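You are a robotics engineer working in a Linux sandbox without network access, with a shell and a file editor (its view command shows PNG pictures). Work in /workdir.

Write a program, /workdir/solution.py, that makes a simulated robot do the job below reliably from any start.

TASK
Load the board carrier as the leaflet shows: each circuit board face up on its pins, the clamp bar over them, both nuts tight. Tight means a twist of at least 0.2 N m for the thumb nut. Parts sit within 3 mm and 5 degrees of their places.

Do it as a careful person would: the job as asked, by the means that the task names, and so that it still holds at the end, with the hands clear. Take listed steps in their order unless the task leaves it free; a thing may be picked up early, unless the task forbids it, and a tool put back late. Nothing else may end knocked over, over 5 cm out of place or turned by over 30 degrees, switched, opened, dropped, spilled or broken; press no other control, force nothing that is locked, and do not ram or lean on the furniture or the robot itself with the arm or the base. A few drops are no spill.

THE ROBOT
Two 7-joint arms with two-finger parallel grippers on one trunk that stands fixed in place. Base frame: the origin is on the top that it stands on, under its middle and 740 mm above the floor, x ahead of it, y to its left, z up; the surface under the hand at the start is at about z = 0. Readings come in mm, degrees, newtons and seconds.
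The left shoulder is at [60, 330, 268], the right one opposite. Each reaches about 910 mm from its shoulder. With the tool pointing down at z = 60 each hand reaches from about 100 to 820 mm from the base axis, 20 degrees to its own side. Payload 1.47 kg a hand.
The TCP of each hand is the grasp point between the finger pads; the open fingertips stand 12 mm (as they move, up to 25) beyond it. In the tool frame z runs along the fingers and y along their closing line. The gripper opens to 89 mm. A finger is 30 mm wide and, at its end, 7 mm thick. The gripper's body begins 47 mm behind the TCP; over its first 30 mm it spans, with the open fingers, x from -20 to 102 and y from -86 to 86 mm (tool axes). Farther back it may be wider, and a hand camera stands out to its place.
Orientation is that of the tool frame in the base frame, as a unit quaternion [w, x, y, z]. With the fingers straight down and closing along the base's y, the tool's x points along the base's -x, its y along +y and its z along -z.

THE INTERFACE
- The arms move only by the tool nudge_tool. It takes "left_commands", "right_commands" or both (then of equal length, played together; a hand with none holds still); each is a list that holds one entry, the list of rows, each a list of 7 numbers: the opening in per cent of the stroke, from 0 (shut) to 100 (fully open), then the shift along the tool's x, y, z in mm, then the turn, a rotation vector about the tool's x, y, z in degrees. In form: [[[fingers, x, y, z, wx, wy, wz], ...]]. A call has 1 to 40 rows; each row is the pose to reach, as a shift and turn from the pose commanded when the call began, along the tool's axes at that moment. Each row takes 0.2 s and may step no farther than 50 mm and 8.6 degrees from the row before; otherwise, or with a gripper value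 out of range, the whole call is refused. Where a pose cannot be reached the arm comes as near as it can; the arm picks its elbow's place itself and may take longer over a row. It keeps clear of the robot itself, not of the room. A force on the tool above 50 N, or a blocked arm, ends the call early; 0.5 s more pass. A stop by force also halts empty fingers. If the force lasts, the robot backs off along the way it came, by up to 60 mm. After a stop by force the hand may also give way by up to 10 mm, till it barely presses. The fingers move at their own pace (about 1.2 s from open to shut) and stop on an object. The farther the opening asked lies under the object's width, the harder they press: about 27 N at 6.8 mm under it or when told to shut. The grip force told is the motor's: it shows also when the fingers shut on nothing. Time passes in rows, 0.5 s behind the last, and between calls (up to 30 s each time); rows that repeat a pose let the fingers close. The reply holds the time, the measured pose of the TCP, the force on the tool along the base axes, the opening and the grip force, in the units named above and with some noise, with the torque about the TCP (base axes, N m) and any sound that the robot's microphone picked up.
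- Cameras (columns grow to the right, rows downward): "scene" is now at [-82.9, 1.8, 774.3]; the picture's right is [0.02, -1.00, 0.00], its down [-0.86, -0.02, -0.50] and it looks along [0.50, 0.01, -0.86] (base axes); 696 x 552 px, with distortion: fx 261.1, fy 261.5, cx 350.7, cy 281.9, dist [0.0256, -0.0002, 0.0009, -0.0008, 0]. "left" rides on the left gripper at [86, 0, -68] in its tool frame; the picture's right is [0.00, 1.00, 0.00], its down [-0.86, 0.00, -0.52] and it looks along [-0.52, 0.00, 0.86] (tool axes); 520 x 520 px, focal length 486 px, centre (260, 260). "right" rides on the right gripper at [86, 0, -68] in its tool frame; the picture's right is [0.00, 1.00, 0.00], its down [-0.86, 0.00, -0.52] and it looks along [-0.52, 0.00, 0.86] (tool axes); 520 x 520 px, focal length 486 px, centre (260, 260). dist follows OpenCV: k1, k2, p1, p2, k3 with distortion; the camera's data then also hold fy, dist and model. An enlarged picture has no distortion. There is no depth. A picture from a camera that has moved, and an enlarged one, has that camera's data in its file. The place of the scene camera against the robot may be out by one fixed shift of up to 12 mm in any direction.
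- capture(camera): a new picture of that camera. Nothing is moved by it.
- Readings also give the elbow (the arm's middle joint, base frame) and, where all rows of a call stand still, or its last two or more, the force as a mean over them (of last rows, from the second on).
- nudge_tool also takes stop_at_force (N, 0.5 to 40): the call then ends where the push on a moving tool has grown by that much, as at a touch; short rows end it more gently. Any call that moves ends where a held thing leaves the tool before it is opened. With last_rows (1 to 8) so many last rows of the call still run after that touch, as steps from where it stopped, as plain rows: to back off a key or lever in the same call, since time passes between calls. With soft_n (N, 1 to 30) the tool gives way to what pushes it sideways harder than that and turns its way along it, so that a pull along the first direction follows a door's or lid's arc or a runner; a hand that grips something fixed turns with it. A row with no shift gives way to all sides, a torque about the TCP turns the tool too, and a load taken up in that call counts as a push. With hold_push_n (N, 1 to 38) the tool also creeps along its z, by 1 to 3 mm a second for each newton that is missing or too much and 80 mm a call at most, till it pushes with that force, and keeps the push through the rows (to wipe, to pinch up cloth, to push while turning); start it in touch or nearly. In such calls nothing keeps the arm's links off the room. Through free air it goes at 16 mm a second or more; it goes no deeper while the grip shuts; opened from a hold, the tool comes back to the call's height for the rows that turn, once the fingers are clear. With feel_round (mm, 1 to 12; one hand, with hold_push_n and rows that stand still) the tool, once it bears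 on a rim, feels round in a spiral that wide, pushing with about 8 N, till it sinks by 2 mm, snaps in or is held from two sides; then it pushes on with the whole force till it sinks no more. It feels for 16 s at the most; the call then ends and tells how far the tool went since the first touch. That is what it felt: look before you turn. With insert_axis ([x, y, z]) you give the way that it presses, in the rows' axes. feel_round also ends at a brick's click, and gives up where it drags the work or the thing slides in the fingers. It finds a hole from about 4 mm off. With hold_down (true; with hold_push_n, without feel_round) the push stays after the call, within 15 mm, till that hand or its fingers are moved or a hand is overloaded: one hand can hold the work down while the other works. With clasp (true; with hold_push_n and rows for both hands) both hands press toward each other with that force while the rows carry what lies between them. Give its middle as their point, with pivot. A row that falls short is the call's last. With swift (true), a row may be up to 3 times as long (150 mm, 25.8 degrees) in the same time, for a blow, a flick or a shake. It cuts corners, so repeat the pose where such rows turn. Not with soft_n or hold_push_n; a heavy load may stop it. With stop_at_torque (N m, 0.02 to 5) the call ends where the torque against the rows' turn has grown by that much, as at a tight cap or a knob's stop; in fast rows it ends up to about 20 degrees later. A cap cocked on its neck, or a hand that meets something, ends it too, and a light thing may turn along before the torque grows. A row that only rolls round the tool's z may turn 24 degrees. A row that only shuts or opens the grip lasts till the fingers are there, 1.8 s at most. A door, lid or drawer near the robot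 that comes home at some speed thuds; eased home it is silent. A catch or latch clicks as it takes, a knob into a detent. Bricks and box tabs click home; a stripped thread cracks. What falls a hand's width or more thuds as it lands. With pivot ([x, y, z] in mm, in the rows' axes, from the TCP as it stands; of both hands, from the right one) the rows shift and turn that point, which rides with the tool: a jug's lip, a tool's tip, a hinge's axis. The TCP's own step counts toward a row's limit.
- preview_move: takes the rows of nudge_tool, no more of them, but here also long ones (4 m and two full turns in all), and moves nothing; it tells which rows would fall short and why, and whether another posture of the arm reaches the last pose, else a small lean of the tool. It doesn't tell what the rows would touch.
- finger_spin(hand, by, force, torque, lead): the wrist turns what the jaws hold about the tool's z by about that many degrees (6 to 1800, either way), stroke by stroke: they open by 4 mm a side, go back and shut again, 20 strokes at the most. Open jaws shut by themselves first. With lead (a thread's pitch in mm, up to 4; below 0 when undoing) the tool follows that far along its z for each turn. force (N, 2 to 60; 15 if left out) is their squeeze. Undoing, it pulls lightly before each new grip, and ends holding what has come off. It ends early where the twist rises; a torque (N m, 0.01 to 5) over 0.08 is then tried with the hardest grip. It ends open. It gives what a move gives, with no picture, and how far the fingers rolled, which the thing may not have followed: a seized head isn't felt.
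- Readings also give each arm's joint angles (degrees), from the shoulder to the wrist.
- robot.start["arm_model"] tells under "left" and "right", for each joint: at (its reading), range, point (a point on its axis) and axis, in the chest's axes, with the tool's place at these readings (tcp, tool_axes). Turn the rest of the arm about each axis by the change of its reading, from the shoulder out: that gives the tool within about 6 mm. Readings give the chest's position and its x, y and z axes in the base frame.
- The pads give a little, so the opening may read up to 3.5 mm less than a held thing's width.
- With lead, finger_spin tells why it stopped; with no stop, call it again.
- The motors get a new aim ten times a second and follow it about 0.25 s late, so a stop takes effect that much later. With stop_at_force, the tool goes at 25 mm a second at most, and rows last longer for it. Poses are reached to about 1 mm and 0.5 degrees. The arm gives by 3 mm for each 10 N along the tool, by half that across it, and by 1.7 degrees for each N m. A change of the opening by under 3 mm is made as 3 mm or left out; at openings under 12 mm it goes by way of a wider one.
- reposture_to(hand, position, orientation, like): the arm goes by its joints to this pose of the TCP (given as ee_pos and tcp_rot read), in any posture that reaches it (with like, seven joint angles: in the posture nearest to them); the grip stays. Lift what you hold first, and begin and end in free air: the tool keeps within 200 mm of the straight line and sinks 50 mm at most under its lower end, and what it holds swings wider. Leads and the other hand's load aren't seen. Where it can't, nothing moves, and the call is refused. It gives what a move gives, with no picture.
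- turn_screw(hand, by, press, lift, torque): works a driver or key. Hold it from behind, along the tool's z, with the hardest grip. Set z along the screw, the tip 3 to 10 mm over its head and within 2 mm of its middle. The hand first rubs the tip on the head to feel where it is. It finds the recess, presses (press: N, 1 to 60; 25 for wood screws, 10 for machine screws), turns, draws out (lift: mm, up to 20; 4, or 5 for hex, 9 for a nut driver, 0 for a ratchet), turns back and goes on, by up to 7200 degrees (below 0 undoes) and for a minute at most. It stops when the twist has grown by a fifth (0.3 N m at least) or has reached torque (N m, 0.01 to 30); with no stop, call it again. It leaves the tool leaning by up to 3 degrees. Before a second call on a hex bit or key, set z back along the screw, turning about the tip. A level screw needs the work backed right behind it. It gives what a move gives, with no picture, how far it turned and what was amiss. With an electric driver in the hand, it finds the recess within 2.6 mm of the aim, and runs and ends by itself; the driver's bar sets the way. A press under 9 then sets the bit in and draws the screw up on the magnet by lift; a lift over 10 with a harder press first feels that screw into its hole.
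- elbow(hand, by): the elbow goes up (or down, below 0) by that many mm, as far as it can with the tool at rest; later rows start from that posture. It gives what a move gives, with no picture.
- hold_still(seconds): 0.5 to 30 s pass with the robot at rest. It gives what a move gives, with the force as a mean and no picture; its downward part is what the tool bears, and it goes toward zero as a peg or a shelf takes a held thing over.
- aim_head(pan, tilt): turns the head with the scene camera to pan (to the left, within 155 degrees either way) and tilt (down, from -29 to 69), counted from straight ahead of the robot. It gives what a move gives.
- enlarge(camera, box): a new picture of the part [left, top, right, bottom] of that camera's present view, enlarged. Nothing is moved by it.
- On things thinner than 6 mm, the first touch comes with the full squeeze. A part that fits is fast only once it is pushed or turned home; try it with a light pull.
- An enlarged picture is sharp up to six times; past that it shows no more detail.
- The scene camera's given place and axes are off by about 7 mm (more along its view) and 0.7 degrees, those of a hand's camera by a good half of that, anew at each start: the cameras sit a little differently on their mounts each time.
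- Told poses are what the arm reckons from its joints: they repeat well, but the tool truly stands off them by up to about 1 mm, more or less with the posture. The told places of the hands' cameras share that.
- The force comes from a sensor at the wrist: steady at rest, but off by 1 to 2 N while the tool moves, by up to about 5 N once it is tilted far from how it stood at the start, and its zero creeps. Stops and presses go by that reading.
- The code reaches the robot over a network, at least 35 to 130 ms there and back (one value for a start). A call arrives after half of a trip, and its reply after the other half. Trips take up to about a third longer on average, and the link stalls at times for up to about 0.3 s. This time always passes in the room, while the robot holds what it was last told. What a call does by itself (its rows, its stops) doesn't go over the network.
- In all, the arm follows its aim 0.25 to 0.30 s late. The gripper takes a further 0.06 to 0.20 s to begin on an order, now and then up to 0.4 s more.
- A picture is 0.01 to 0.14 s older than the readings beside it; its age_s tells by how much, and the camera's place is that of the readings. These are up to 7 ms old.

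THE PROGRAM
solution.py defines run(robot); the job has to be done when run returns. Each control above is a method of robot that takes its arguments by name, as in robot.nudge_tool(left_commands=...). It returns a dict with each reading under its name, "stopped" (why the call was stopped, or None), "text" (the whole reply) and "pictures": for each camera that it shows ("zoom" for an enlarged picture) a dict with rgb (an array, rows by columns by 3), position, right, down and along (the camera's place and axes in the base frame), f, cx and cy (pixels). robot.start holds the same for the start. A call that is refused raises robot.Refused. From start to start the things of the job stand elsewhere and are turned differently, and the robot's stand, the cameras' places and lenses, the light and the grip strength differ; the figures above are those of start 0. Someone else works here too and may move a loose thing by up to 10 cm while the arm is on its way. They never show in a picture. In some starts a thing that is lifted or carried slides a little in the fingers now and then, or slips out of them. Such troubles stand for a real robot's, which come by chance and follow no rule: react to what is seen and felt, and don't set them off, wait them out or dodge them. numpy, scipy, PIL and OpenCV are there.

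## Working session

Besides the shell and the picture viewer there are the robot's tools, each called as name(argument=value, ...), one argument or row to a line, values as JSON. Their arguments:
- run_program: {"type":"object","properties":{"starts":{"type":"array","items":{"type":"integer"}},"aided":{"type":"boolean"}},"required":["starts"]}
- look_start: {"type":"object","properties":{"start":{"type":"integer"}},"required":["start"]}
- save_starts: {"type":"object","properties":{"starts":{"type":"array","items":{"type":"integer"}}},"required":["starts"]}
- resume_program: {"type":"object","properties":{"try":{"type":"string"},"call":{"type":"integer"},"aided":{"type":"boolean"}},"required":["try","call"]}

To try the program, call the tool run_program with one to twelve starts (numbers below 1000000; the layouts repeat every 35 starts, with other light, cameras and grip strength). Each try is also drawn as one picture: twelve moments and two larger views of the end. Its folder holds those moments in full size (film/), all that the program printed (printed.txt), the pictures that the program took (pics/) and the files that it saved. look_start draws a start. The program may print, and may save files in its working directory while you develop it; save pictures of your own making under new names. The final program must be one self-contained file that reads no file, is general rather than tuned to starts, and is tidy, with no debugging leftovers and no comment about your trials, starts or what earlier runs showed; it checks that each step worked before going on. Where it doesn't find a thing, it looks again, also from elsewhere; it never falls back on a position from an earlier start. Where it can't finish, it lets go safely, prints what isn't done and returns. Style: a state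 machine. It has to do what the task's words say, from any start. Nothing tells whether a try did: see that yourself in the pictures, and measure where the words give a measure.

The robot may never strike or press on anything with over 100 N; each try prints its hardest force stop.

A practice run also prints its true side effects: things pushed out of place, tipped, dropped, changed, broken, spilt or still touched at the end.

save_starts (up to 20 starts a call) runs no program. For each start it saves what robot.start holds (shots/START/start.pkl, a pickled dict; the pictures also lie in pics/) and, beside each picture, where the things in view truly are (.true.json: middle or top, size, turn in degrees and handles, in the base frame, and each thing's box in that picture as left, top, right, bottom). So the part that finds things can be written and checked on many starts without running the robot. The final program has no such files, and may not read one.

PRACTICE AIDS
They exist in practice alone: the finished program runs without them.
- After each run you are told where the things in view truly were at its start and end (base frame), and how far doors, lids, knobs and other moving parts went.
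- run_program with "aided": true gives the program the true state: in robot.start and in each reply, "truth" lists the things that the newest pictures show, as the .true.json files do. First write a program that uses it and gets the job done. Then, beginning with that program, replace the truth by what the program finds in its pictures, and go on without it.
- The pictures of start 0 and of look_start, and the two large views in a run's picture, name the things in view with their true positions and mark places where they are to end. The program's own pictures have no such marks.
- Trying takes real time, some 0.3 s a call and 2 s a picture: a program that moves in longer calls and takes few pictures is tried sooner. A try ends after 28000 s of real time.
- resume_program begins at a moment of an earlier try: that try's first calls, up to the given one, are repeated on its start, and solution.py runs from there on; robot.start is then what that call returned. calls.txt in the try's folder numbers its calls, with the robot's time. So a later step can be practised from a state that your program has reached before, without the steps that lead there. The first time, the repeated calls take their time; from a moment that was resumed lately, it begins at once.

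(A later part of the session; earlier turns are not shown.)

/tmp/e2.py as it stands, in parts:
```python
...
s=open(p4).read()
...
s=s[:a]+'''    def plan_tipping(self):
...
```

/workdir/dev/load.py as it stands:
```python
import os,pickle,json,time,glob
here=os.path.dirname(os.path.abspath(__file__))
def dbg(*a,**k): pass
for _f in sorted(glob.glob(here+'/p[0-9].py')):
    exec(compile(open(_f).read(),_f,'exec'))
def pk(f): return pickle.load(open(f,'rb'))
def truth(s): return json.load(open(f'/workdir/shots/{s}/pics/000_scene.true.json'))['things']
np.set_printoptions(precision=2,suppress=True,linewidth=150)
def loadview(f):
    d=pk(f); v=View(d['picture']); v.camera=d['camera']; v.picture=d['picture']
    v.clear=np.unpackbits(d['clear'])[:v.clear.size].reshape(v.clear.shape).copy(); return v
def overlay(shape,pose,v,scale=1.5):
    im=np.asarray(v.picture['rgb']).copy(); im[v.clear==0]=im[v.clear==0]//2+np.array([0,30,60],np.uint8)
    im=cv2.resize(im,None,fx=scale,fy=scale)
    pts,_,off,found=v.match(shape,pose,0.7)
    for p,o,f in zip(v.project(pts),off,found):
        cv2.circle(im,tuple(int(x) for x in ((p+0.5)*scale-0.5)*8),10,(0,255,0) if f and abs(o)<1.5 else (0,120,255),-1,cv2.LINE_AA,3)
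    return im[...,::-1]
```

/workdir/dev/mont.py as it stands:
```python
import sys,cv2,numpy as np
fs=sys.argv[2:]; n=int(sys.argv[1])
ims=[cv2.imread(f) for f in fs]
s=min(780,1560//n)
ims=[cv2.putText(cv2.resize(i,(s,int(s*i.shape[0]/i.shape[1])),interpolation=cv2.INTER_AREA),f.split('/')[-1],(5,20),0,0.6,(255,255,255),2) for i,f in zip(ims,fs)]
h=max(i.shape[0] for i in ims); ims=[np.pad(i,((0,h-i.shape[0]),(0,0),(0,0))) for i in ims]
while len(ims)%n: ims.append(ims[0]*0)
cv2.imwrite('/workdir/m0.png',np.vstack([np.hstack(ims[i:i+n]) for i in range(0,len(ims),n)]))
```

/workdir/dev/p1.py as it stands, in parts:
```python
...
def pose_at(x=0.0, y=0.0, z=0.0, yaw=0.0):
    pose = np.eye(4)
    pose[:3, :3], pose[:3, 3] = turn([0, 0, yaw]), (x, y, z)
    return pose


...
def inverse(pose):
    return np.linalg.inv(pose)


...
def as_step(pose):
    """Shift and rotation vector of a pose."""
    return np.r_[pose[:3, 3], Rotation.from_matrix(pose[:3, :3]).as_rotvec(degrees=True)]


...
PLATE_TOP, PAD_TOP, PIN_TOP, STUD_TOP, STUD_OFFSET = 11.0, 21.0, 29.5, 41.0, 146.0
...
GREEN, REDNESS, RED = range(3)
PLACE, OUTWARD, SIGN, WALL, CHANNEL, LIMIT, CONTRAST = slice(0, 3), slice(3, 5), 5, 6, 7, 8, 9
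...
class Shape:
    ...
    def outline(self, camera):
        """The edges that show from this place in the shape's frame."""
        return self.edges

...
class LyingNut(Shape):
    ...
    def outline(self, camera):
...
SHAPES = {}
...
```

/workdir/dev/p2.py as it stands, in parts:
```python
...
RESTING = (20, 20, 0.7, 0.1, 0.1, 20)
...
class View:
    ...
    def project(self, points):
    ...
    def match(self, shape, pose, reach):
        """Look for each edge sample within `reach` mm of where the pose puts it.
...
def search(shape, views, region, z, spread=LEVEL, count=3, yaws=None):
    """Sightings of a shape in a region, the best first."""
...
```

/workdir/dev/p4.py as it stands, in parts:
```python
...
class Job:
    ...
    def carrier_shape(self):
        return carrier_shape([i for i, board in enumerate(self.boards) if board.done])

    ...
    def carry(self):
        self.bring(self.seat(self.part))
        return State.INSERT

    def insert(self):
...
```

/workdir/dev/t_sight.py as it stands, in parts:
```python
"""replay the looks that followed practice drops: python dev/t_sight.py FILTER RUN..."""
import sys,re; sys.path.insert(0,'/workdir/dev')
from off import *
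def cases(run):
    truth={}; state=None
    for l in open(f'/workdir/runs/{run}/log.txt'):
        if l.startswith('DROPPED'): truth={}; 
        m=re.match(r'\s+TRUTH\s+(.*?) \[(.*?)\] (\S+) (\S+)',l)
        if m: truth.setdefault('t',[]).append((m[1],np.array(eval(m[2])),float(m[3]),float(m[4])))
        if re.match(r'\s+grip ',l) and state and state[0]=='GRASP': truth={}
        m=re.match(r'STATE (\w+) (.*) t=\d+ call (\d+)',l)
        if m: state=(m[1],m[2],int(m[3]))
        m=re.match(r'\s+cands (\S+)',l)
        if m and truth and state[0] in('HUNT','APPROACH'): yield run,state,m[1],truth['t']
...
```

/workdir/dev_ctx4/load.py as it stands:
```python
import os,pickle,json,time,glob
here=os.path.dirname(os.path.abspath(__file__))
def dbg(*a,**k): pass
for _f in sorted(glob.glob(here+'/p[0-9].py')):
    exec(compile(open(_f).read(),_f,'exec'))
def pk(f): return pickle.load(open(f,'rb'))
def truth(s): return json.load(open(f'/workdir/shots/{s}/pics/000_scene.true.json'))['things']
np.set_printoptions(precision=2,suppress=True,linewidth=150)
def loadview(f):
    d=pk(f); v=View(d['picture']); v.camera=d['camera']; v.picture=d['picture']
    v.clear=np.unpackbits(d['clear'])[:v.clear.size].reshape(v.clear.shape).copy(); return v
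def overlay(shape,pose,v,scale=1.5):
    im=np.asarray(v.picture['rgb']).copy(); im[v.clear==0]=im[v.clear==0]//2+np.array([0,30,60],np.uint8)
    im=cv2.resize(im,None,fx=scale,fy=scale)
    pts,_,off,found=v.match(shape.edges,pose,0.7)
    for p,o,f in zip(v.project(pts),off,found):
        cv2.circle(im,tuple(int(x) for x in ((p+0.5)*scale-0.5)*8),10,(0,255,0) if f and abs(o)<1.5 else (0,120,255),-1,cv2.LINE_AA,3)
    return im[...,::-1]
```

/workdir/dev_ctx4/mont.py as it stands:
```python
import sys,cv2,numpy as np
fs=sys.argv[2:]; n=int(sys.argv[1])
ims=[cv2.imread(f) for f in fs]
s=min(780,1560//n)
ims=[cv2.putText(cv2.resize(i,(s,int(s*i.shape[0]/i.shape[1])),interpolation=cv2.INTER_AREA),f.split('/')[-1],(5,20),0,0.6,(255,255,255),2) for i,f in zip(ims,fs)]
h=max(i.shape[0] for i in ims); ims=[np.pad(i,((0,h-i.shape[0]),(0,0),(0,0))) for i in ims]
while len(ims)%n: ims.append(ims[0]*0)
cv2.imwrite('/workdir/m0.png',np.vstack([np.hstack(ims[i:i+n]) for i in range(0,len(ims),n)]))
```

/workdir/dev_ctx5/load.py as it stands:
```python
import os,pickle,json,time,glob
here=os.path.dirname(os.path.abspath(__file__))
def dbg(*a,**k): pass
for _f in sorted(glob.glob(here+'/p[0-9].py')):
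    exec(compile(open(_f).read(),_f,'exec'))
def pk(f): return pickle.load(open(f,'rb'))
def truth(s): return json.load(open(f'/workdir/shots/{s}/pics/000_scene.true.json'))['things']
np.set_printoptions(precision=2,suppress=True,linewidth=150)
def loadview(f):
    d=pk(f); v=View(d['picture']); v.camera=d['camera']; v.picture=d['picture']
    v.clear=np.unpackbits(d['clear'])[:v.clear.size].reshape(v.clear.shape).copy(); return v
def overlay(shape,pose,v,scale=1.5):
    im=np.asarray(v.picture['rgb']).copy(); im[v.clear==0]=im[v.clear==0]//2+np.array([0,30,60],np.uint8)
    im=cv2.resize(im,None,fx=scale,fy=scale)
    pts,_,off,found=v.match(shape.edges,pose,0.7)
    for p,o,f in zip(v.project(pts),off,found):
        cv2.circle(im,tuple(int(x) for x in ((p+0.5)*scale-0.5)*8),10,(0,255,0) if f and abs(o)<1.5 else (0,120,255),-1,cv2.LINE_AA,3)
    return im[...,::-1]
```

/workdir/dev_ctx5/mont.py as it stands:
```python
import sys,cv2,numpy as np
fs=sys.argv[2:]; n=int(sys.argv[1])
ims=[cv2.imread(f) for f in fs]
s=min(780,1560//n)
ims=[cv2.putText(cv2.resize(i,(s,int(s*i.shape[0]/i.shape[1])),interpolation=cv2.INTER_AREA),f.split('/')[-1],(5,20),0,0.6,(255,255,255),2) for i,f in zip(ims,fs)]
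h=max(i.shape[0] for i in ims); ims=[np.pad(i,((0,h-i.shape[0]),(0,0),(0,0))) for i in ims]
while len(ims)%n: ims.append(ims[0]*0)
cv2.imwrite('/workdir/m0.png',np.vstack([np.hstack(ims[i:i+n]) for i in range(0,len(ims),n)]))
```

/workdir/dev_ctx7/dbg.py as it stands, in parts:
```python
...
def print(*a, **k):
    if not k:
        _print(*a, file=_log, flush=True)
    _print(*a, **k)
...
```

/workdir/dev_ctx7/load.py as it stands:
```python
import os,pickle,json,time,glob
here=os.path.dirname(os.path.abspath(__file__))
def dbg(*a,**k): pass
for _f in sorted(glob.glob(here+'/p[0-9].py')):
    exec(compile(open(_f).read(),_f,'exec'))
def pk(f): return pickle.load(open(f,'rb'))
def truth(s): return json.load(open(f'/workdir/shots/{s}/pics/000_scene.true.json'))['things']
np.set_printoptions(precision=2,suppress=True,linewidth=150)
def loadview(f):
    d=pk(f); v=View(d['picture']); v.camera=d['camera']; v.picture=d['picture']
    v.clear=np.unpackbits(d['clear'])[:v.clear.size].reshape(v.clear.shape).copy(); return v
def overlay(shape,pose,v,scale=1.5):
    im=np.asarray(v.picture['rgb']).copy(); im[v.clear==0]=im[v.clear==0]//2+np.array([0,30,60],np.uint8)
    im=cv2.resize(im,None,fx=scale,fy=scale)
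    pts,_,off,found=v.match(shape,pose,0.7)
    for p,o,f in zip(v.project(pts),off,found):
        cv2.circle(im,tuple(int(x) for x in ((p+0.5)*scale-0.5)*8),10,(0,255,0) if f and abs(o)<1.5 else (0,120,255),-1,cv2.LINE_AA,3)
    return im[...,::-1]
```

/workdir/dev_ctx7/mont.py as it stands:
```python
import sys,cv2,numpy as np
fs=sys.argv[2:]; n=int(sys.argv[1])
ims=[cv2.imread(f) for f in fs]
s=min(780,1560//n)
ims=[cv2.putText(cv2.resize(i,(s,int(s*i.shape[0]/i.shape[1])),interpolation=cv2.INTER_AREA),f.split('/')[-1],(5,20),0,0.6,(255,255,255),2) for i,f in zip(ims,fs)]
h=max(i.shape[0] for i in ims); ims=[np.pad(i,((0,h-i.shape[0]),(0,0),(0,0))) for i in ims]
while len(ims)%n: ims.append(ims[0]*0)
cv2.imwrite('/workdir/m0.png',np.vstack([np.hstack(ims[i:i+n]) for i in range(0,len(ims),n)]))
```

View /workdir/runs/030_start166/film.png

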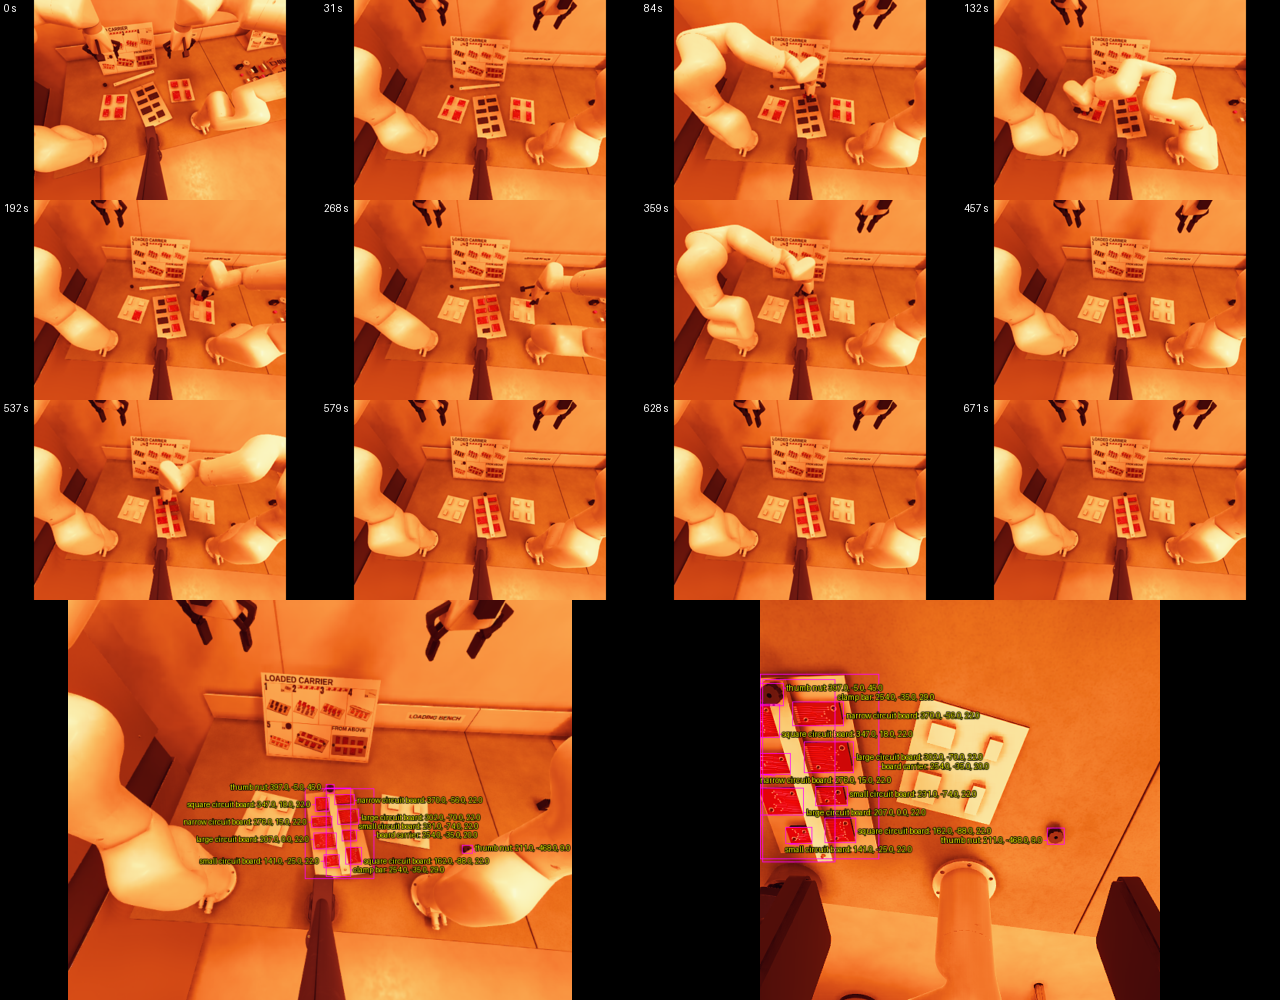

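```bash
cd /workdir; cat dev/vm.py; ls runs/030_start166 | grep -i "v06[0-9]\|nut_"; python dev/mont.py 3 runs/030_start166/v073_right_nut_leaning.jpg runs/030_start166/v084_right_nut_on_its_side.jpg runs/030_start166/v129_right_nut_leaning.jpg; cp m0.png m1.png; python dev/vm.py 3 030_start166:66 030_start166:67 030_start166:68
```

```text
"""montage of saved views: python dev/vm.py N RUN:NUM ..."""
import sys,glob,pickle,cv2,numpy as np
n=int(sys.argv[1]); ims=[]
for a in sys.argv[2:]:
    run,num=a.split(':'); f=glob.glob(f'/workdir/runs/{run}/v{int(num):03d}_*.pkl')[0]
    im=np.asarray(pickle.load(open(f,'rb'))['picture']['rgb'])[...,::-1].copy()
    s=min(780,1560//n); im=cv2.resize(im,(s,int(s*im.shape[0]/im.shape[1])),interpolation=cv2.INTER_AREA)
    ims.append(cv2.putText(im,a,(5,20),0,0.6,(255,255,255),2))
h=max(i.shape[0] for i in ims); ims=[np.pad(i,((0,h-i.shape[0]),(0,0),(0,0))) for i in ims]
while len(ims)%n: ims.append(ims[0]*0)
cv2.imwrite('/workdir/m0.png',np.vstack([np.hstack(ims[i:i+n]) for i in range(0,len(ims),n)]))
v059_right_nut_leaning.jpg
v060_right.pkl
v061_scene.pkl
v062_scene.pkl
v063_scene.pkl
v063_scene_carrier.jpg
v064_scene.pkl
v065_scene.pkl
v066_scene.pkl
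v067_scene.pkl
v067_scene_carrier.jpg
v068_scene.pkl
v069_right.pkl
v073_right_nut_leaning.jpg
v083_right_nut_leaning.jpg
v084_right_nut_on_its_side.jpg
v096_left_nut_leaning.jpg
v108_left_nut_leaning.jpg
v119_left_nut_leaning.jpg
v129_right_nut_leaning.jpg
```

View /workdir/m1.png

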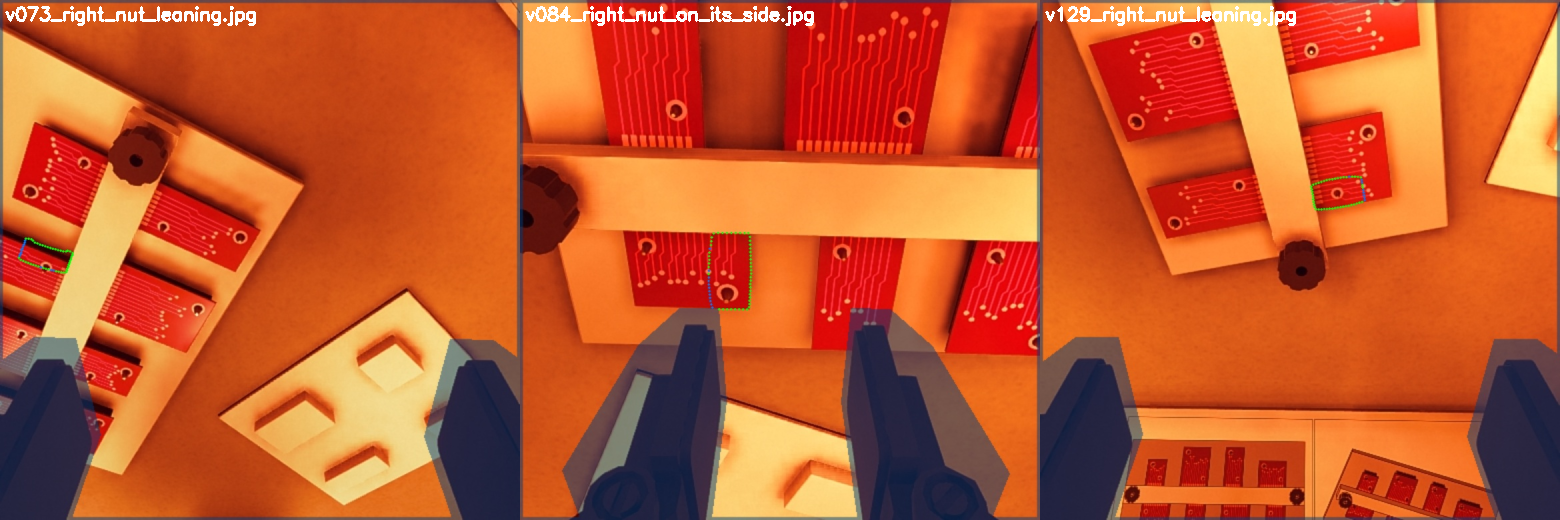

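View /workdir/m0.png

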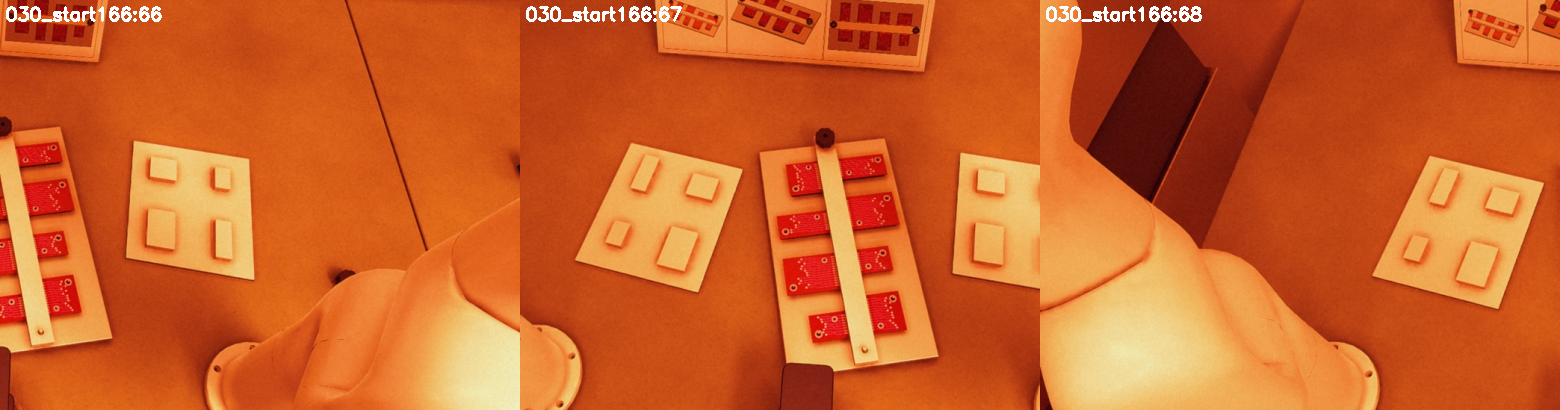

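```bash
cd /workdir; cat > dev/t_dark.py <<'EOF'
"""darkness of sighted nuts in logs"""
import sys,re; sys.path.insert(0,'/workdir/dev')
from load import *
out=[]
for run in sys.argv[1:]:
    for l in open(run+'/log.txt'):
        m=re.match(r'\s+fit (nut\S*) (v\d+_\w+) \[(.*?)\] yaw (\S+) tilt (\S+) score (\S+)',l)
        if not m: continue
        form=m[1].replace('_',' ')
        if form not in SHAPES: continue
        try: v=loadview(f'{run}/{m[2]}.pkl')
        except Exception: continue
        pose=pose_at(*map(float,m[3].split()),float(m[4]))
        rows=SHAPES[form].outline(carry(inverse(pose),v.camera[:3,3])); rows=rows[(rows[:,SIGN]>0)&(rows[:,LIMIT]>5)]
        pts=rows[:,PLACE].copy(); pts[:,:2]-=1.5*rows[:,OUTWARD]
        px=v.project(carry(pose,pts))
        val=map_coordinates(v.channels[RED],[px[:,1],px[:,0]],order=1,mode='nearest')
        med=np.median(v.channels[RED])
        out.append((np.median(val)/med,np.median(val),med,np.percentile(v.channels[RED],95),run[5:],m[2],form,m[6]))
out.sort()
print(len(out))
for o in out[:3]+out[len(out)//2:len(out)//2+1]+out[-32:]: print('%.2f %.0f %.0f %.0f'%o[:4],*o[4:])
EOF
python dev/t_dark.py $(ls -d runs/02[3-9]* runs/030* | while read d; do [ -f $d/log.txt ] && echo $d; done)
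```

```text
218
0.28 62 219 239 029_start19 v097_left nut overturned 0.93
0.29 58 203 232 029_start23 v063_left nut on its side 0.99
0.29 66 231 255 024_start72 v065_left nut 0.32
0.42 90 216 255 030_start158 v053_right nut 0.92
0.61 111 184 254 024_start77 v067_right nut 0.87
0.61 126 207 253 024_start72 v070_left nut 0.97
0.61 155 255 255 030_start147 v056_right nut 0.85
0.61 134 218 254 030_start150 v087_right nut 0.88
0.61 124 202 228 028_start3 v081_left nut 0.57
0.61 125 203 255 024_start77 v060_right nut 0.87
0.62 155 252 255 028_start3 v128_right nut overturned 0.74
0.62 136 219 254 030_start150 v081_right nut 0.88
0.63 151 239 255 029_start19 v142_left nut 0.80
0.64 134 210 246 030_start166 v073_right nut leaning 0.75
0.66 167 254 255 029_start3 v110_right nut overturned 0.91
0.66 166 252 255 028_start3 v129_right nut overturned 0.60
0.67 155 232 255 028_start3 v122_right nut overturned 0.74
0.67 170 254 255 027_start0 v061_left nut 0.85
0.71 154 217 251 030_start162 v064_left nut 0.82
0.71 159 224 255 030_start162 v070_left nut 0.83
0.72 147 202 244 030_start166 v083_right nut leaning 0.68
0.74 147 199 238 030_start166 v119_left nut leaning 0.72
0.76 187 248 255 029_start19 v167_right nut 0.98
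0.76 163 215 249 024_start92 v076_left nut 0.73
0.79 146 184 230 030_start147 v060_left nut 0.73
0.79 201 254 255 028_start3 v109_right nut overturned 0.78
0.82 209 254 255 028_start3 v115_right nut overturned 0.77
0.89 227 255 255 030_start147 v069_right nut 0.85
0.89 196 219 255 030_start166 v084_right nut on its side 0.80
0.90 182 202 239 030_start166 v059_right nut leaning 0.68
0.91 218 239 255 029_start12 v149_right nut 0.64
0.94 238 254 255 030_start147 v062_right nut 0.85
0.95 208 220 255 030_start166 v129_right nut leaning 0.78
0.95 213 225 253 030_start166 v108_left nut leaning 0.69
1.00 225 225 243 029_start12 v156_right nut 0.69
1.04 205 197 237 030_start166 v096_left nut leaning 0.72
```

```bash
cd /workdir; sed -n 1,32p runs/030_start155/log.txt | grep -v "^   move" | cut -c1-200; cat > /tmp/t155.py <<'EOF'
import sys; sys.path.insert(0,'/workdir/dev')
from load import *
run='/workdir/runs/030_start155/'
shape=carrier_shape()
for side,nums in (('right',range(5,9)),('left',range(9,13))):
    views=[loadview(run+'v%03d_%s.pkl'%(n,side)) for n in nums]
    for v in views:
        f=search(shape,[v],(200,300,-100,150),PLATE_TOP,RESTING,1)
        print(side,as_step(f[0].pose),f[0].score,f[0].seen)
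EOF
python /tmp/t155.py
```

```text
STATE SURVEY  t=0 call 0
   go left [492. 253. 478.] q [ 70.   0. -60.  75.   0. 105.   0.] dq 25.4 err [ 0.28 -0.57 -0.15 -0.    0.   -0.02] 
   go right [ 492. -254.  478.] q [ 70.   0. -60.  75.   0. 105.   0.] dq 7.0 err [-0.07 -0.34  0.25 -0.11 -0.   -0.09] 
   fit carrier v003_scene [244.15 -12.04   7.75] yaw 54.83 tilt 0.53 score 1.00 seen 1.00
STATE CALIBRATE  t=8 call 7
   room 546.0 [565.31 -14.73   0.     0.     0.   -89.03]
   go right [209. -73. 165.] q [ 117.  -49.  -52.  153.  -40.   68. -146.] dq 2.2 err [-0.01  0.67  0.03  0.21 -0.14 -0.09] 
   go right [209.  49. 165.] q [ 65.  -7.   4. 136.   1.  51. -52.] dq 0.3 err [ 0.4  -0.28  0.5   0.1  -0.06 -0.25] 
   go right [310.  12. 165.] q [ 82.  -5. -28. 133.  -3.  52.  36.] dq 5.7 err [ 0.5   0.52  0.11  0.13 -0.09 -0.03] 
   go right [232. -81. 165.] q [ 25. -33.  29. 154.  19.  57. 140.] dq 0.6 err [ 0.22 -0.18 -0.01 -0.17 -0.14 -0.18] 
   fit carrier v005_right [248.59 -21.07  11.  ] yaw 55.05 tilt 0.02 score 0.99 seen 0.99
   mount right [ 0.56  0.97 -0.19  0.16  0.    0.02]
   go right [ 492. -254.  478.] q [ 70.   0. -60.  75.   0. 105.   0.] dq 11.7 err [0.01 0.38 0.05 0.1  0.24 0.14] 
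   go left [195.  24. 165.] q [  91.  -24.  -25.  149.  -12.   53. -144.] dq 3.1 err [ 0.26 -0.19  0.81 -0.11  0.04 -0.02] 
   go left [236. -90. 165.] q [104.   2. -37. 126.   2.  52. -34.] dq 9.7 err [ 0.05 -0.01 -0.03 -0.01 -0.16 -0.19] 
   go left [319. -21. 165.] q [ 66.  -2. -13. 130.  -1.  52.  54.] dq 16.7 err [ 0.24  0.09  0.1  -0.11  0.12  0.11] 
   go left [214.  40. 165.] q [  1. -43.  57. 148.  39.  65. 150.] dq 0.5 err [ 0.07  0.12  0.34  0.06  0.09 -0.26] 
   fit carrier v009_left [238.56 -19.8   11.  ] yaw 55.12 tilt 0.01 score 0.61 seen 0.98
   mount left [-3.29  0.82 -4.97 -0.33  0.27  0.33]
calibrate: the left camera can't be calibrated
STATE RECOVER  t=48 call 32
STATE SURVEY  t=48 call 32
   go left [492. 253. 478.] q [ 70.   0. -60.  75.   0. 105.   0.] dq 8.0 err [ 0.04  0.38  0.25 -0.22  0.14  0.21] 
   fit carrier v015_scene [244.56 -12.49   7.56] yaw 54.81 tilt 0.49 score 1.00 seen 1.00
right [249.13 -21.35  11.01   0.1   -0.25  55.08] 0.9938900203665988 0.9552529182879378
right [248.08 -21.07  10.63  -0.03  -0.04  55.06] 0.9912280701754386 0.8832684824902723
right [248.69 -20.42  10.44  -0.04   0.08  55.1 ] 0.9936440677966102 0.914396887159533
right [249.22 -21.15  11.04   0.08  -0.2   55.05] 0.9769874476987448 0.9299610894941635
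left [240.55 -19.85   5.52   0.21   0.39  55.32] 0.9839816933638444 0.8482490272373541
left [250.21 -28.31   5.71  -0.44  -0.16  55.28] 0.99375 0.933852140077821
left [254.16 -17.65   5.56   0.2   -0.51  55.32] 0.9424307036247335 0.9124513618677043
left [240.44 -18.03   5.23   0.35   0.42  55.24] 0.9912472647702407 0.8852140077821011
```

```bash
cd /workdir; python dev/mont.py 4 runs/030_start147/v056_right_nut.jpg runs/030_start147/v060_left_nut.jpg runs/030_start147/v062_right_nut.jpg runs/030_start147/v069_right_nut.jpg runs/030_start162/v064_left_nut.jpg runs/029_start19/v167_right_nut.jpg runs/029_start3/v110_right_nut_overturned.jpg runs/030_start166/v059_right_nut_leaning.jpg runs/029_start12/v149_right_nut.jpg runs/024_start92/v076_left_nut.jpg runs/028_start3/v115_right_nut_overturned.jpg runs/030_start150/v081_right_nut.jpg
```

```text
(no output)
```

View /workdir/m0.png

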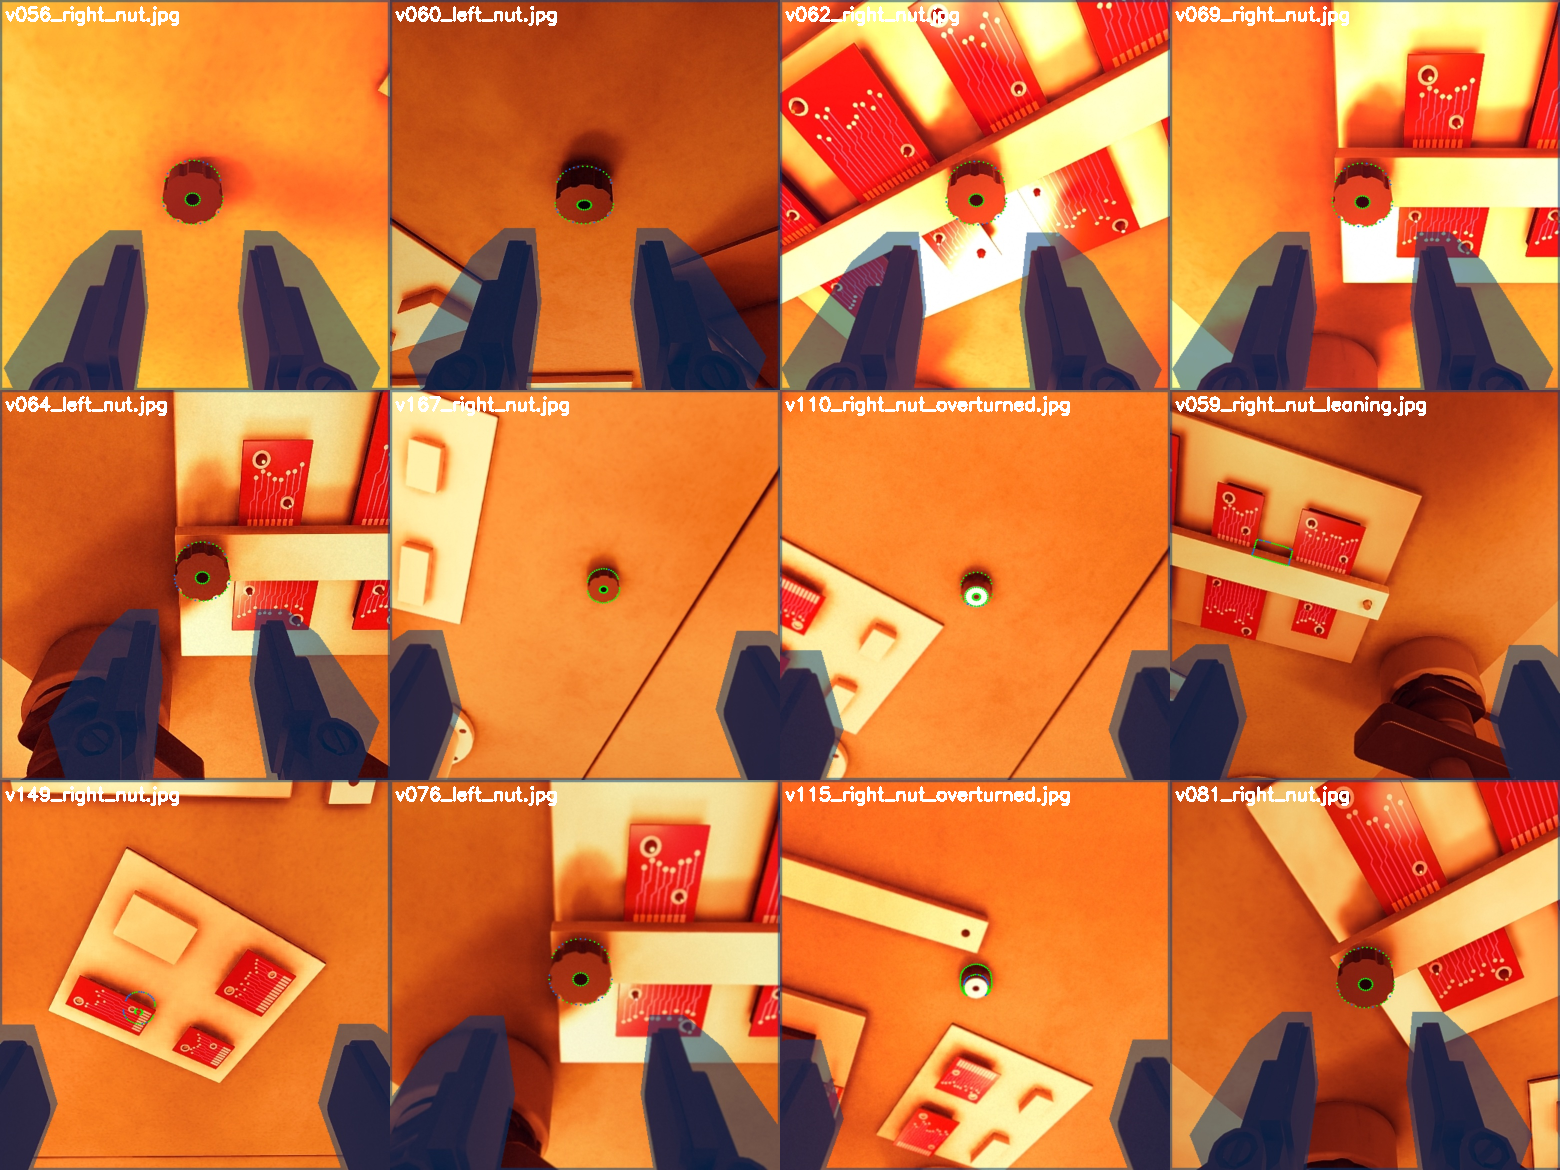

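```bash
cd /workdir; cat > dev/t_dark.py <<'EOF'
"""darkness of sighted nuts in logs"""
import sys,re; sys.path.insert(0,'/workdir/dev')
from load import *
out=[]
for run in sys.argv[1:]:
    for l in open(run+'/log.txt'):
        m=re.match(r'\s+fit (nut\S*) (v\d+_\w+) \[(.*?)\] yaw (\S+) tilt (\S+) score (\S+)',l)
        if not m: continue
        form=m[1].replace('_',' ')
        if form not in SHAPES: continue
        try: v=loadview(f'{run}/{m[2]}.pkl')
        except Exception: continue
        pose=pose_at(*map(float,m[3].split()),float(m[4]))
        points=v.match(SHAPES[form],pose,6)[0]
        if len(points)<5: continue
        mask=np.zeros_like(v.clear); cv2.fillConvexPoly(mask,cv2.convexHull(np.int32(v.project(points))),1)
        val=v.channels[RED][(mask&v.clear)>0]
        med=np.median(v.channels[RED])
        out.append((np.percentile(val,15)/med,np.percentile(val,25)/med,np.percentile(val,15),med,run[5:],m[2],form,m[6]))
out.sort()
print(len(out))
for o in out[:3]+out[len(out)//2:len(out)//2+1]+out[-28:]: print('%.2f %.2f %.0f %.0f'%o[:4],*o[4:])
EOF
python dev/t_dark.py $(ls -d runs/02[3-9]* runs/030* | while read d; do [ -f $d/log.txt ] && echo $d; done); sed -n '395,430p' runs/030_start166/log.txt | cut -c1-220 | grep -v "^   roll\|^   grip"
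```

```text
218
0.19 0.20 32 171 029_start23 v064_left nut on its side 0.81
0.19 0.21 44 225 029_start3 v114_right nut on its side 0.86
0.20 0.23 36 184 030_start147 v060_left nut 0.73
0.31 0.40 64 207 024_start72 v070_left nut 0.97
0.37 0.46 93 254 029_start3 v110_right nut overturned 0.91
0.37 0.38 78 212 030_start171 v061_right nut 0.78
0.37 0.38 84 228 029_start23 v145_right nut 0.62
0.37 0.38 77 208 030_start171 v064_right nut 0.88
0.37 0.41 85 228 029_start23 v133_right nut on its side 0.90
0.38 0.44 96 254 029_start3 v103_right nut overturned 0.94
0.38 0.53 96 254 027_start0 v061_left nut 0.85
0.38 0.40 93 242 028_start19 v091_left nut on its side 0.98
0.40 0.46 89 225 029_start19 v181_right nut overturned 0.94
0.40 0.46 101 254 029_start3 v116_right nut overturned 0.96
0.41 0.44 92 223 029_start19 v162_right nut on its side 0.99
0.41 0.42 62 149 024_start85 v054_right nut 0.77
0.42 0.60 106 255 030_start147 v069_right nut 0.85
0.42 0.46 91 217 029_start19 v155_right nut on its side 1.00
0.43 0.46 97 223 029_start19 v174_right nut overturned 0.99
0.43 0.49 87 199 030_start166 v119_left nut leaning 0.72
0.44 0.55 112 255 030_start147 v056_right nut 0.85
0.45 0.45 86 193 024_start77 v058_left nut 0.77
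0.47 0.68 119 254 030_start147 v062_right nut 0.85
0.52 0.52 131 255 030_start147 v066_right nut 0.88
0.52 0.63 105 202 030_start166 v059_right nut leaning 0.68
0.54 0.63 109 202 030_start166 v083_right nut leaning 0.68
0.56 0.57 99 178 029_start23 v106_left nut on its side 0.74
0.64 0.79 154 239 029_start12 v149_right nut 0.64
0.67 0.87 150 225 029_start12 v156_right nut 0.69
0.71 0.85 161 225 030_start166 v108_left nut leaning 0.69
0.85 0.90 187 220 030_start166 v129_right nut leaning 0.78
0.86 0.88 188 219 030_start166 v084_right nut on its side 0.80
   move [396.9  -5.6 127. ] err [-0.31 -0.08  0.6   0.22  0.05 -0.06] F [ 0.3 -0.8  0. ] T [ 0.12  0.05 -0.01] o 35.1  
STATE VERIFY first nut t=422 call 253
   fit carrier v057_left [253.54 -34.12  11.07] yaw -168.45 tilt 0.20 score 0.92 seen 0.45
   fit placed v057_left [397.16  -4.76  54.69] yaw -142.66 tilt 0.93 score 0.78 seen 1.00
   placed 2.0972967659393413 0.9333877426535273 2.011273837076857
STATE CHOOSE first nut t=422 call 254
STATE HUNT second nut t=422 call 254
   go left [493. 254. 478.] q [ 70.   0. -60.  75.   0. 105.   0.] dq 18.4 err [-0.25  0.2  -0.12 -0.09  0.24  0.11] 
   go right [  50. -115.  210.] q [  95.  -55.   -2.  162.   -1.   74. -126.] dq 0.3 err [ 0.04  0.59  0.3  -0.11 -0.04 -0.24] 
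   move [  50.2 -115.2  210. ] err [-0.21  0.52  0.   -0.15  0.07 -0.13] F [ 0.1  0.4 -0.2] T [-0.05  0.01  0.02] o 88.7  
   cands v058_right [('nut_on_its_side', 200, -72, 39, 0, 0.64, 0.64), ('nut_on_its_side', 238, -67, 64, 0, 0.71, 0.56), ('nut_overturned', 128, -94, 52, 0, 0.54, 0.54), ('nut_leaning', 229, -16, 59, 0, 0.59, 0.59)]
   go right [ 151. -133.  210.] q [ 66. -55.  -1. 161.  -1.  74. 126.] dq 0.7 err [ 0.36 -0.04 -0.2  -0.01 -0.25 -0.16] 
   move [ 151.5 -133.1  210. ] err [ 0.21 -0.2   0.2  -0.01 -0.25 -0.26] F [ 0.   0.3 -0.2] T [-0.05  0.    0.02] o 88.7  
   cands v059_right [('nut_leaning', 198, -72, 52, 0, 0.73, 0.73), ('nut_leaning', 198, -71, 51, 0, 0.71, 0.71), ('nut_on_its_side', 199, -74, 45, 0, 0.62, 0.62), ('nut_on_its_side', 199, -77, 51, 0, 0.59, 0.59)]
   fit nut_leaning v059_right [198.   -71.54  52.47] yaw -77.85 tilt 0.00 score 0.68 seen 1.00
STATE APPROACH second nut t=442 call 263
   pick [(10.9, 'right', (0, 0, 3), 9.9), (14.3, 'left', (0, 0, 3), 9.9)]
   go right [197. -69. 119.] q [ 66. -25.  -4. 160.  -2.  45. -38.] dq 0.5 err [ 0.47  0.38  0.28  0.07  0.09 -0.04] 
   move [197.4 -68.6 119.4] err [ 0.17  0.44 -0.28  0.07  0.09  0.05] F [ 0.   0.2 -0.1] T [-0.02  0.01  0.02] o 34.8  
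   cands v060_right [('nut_on_its_side', 217, -65, 64, 0, 0.71, 0.71), ('nut_on_its_side', 186, -74, 59, 0, 0.6, 0.6), ('nut_leaning', 222, -65, 62, 0, 0.58, 0.57), ('nut', 179, -75, 51, 0, 0.47, 0.46)]
approach: the second nut isn't where it was
STATE RECOVER second nut t=452 call 267
STATE SURVEY second nut t=452 call 267
   go right [ 493. -254.  478.] q [ 70.   0. -60.  75.   0. 105.   0.] dq 9.7 err [ 0.16  0.46  0.26 -0.24  0.09  0.13] 
   fit carrier v063_scene [255.09 -34.22  10.69] yaw -168.41 tilt 0.11 score 0.96 seen 1.00
STATE LOCATE second nut t=456 call 272
   found [('nut', 422, -6, 0, 1.0)]
```

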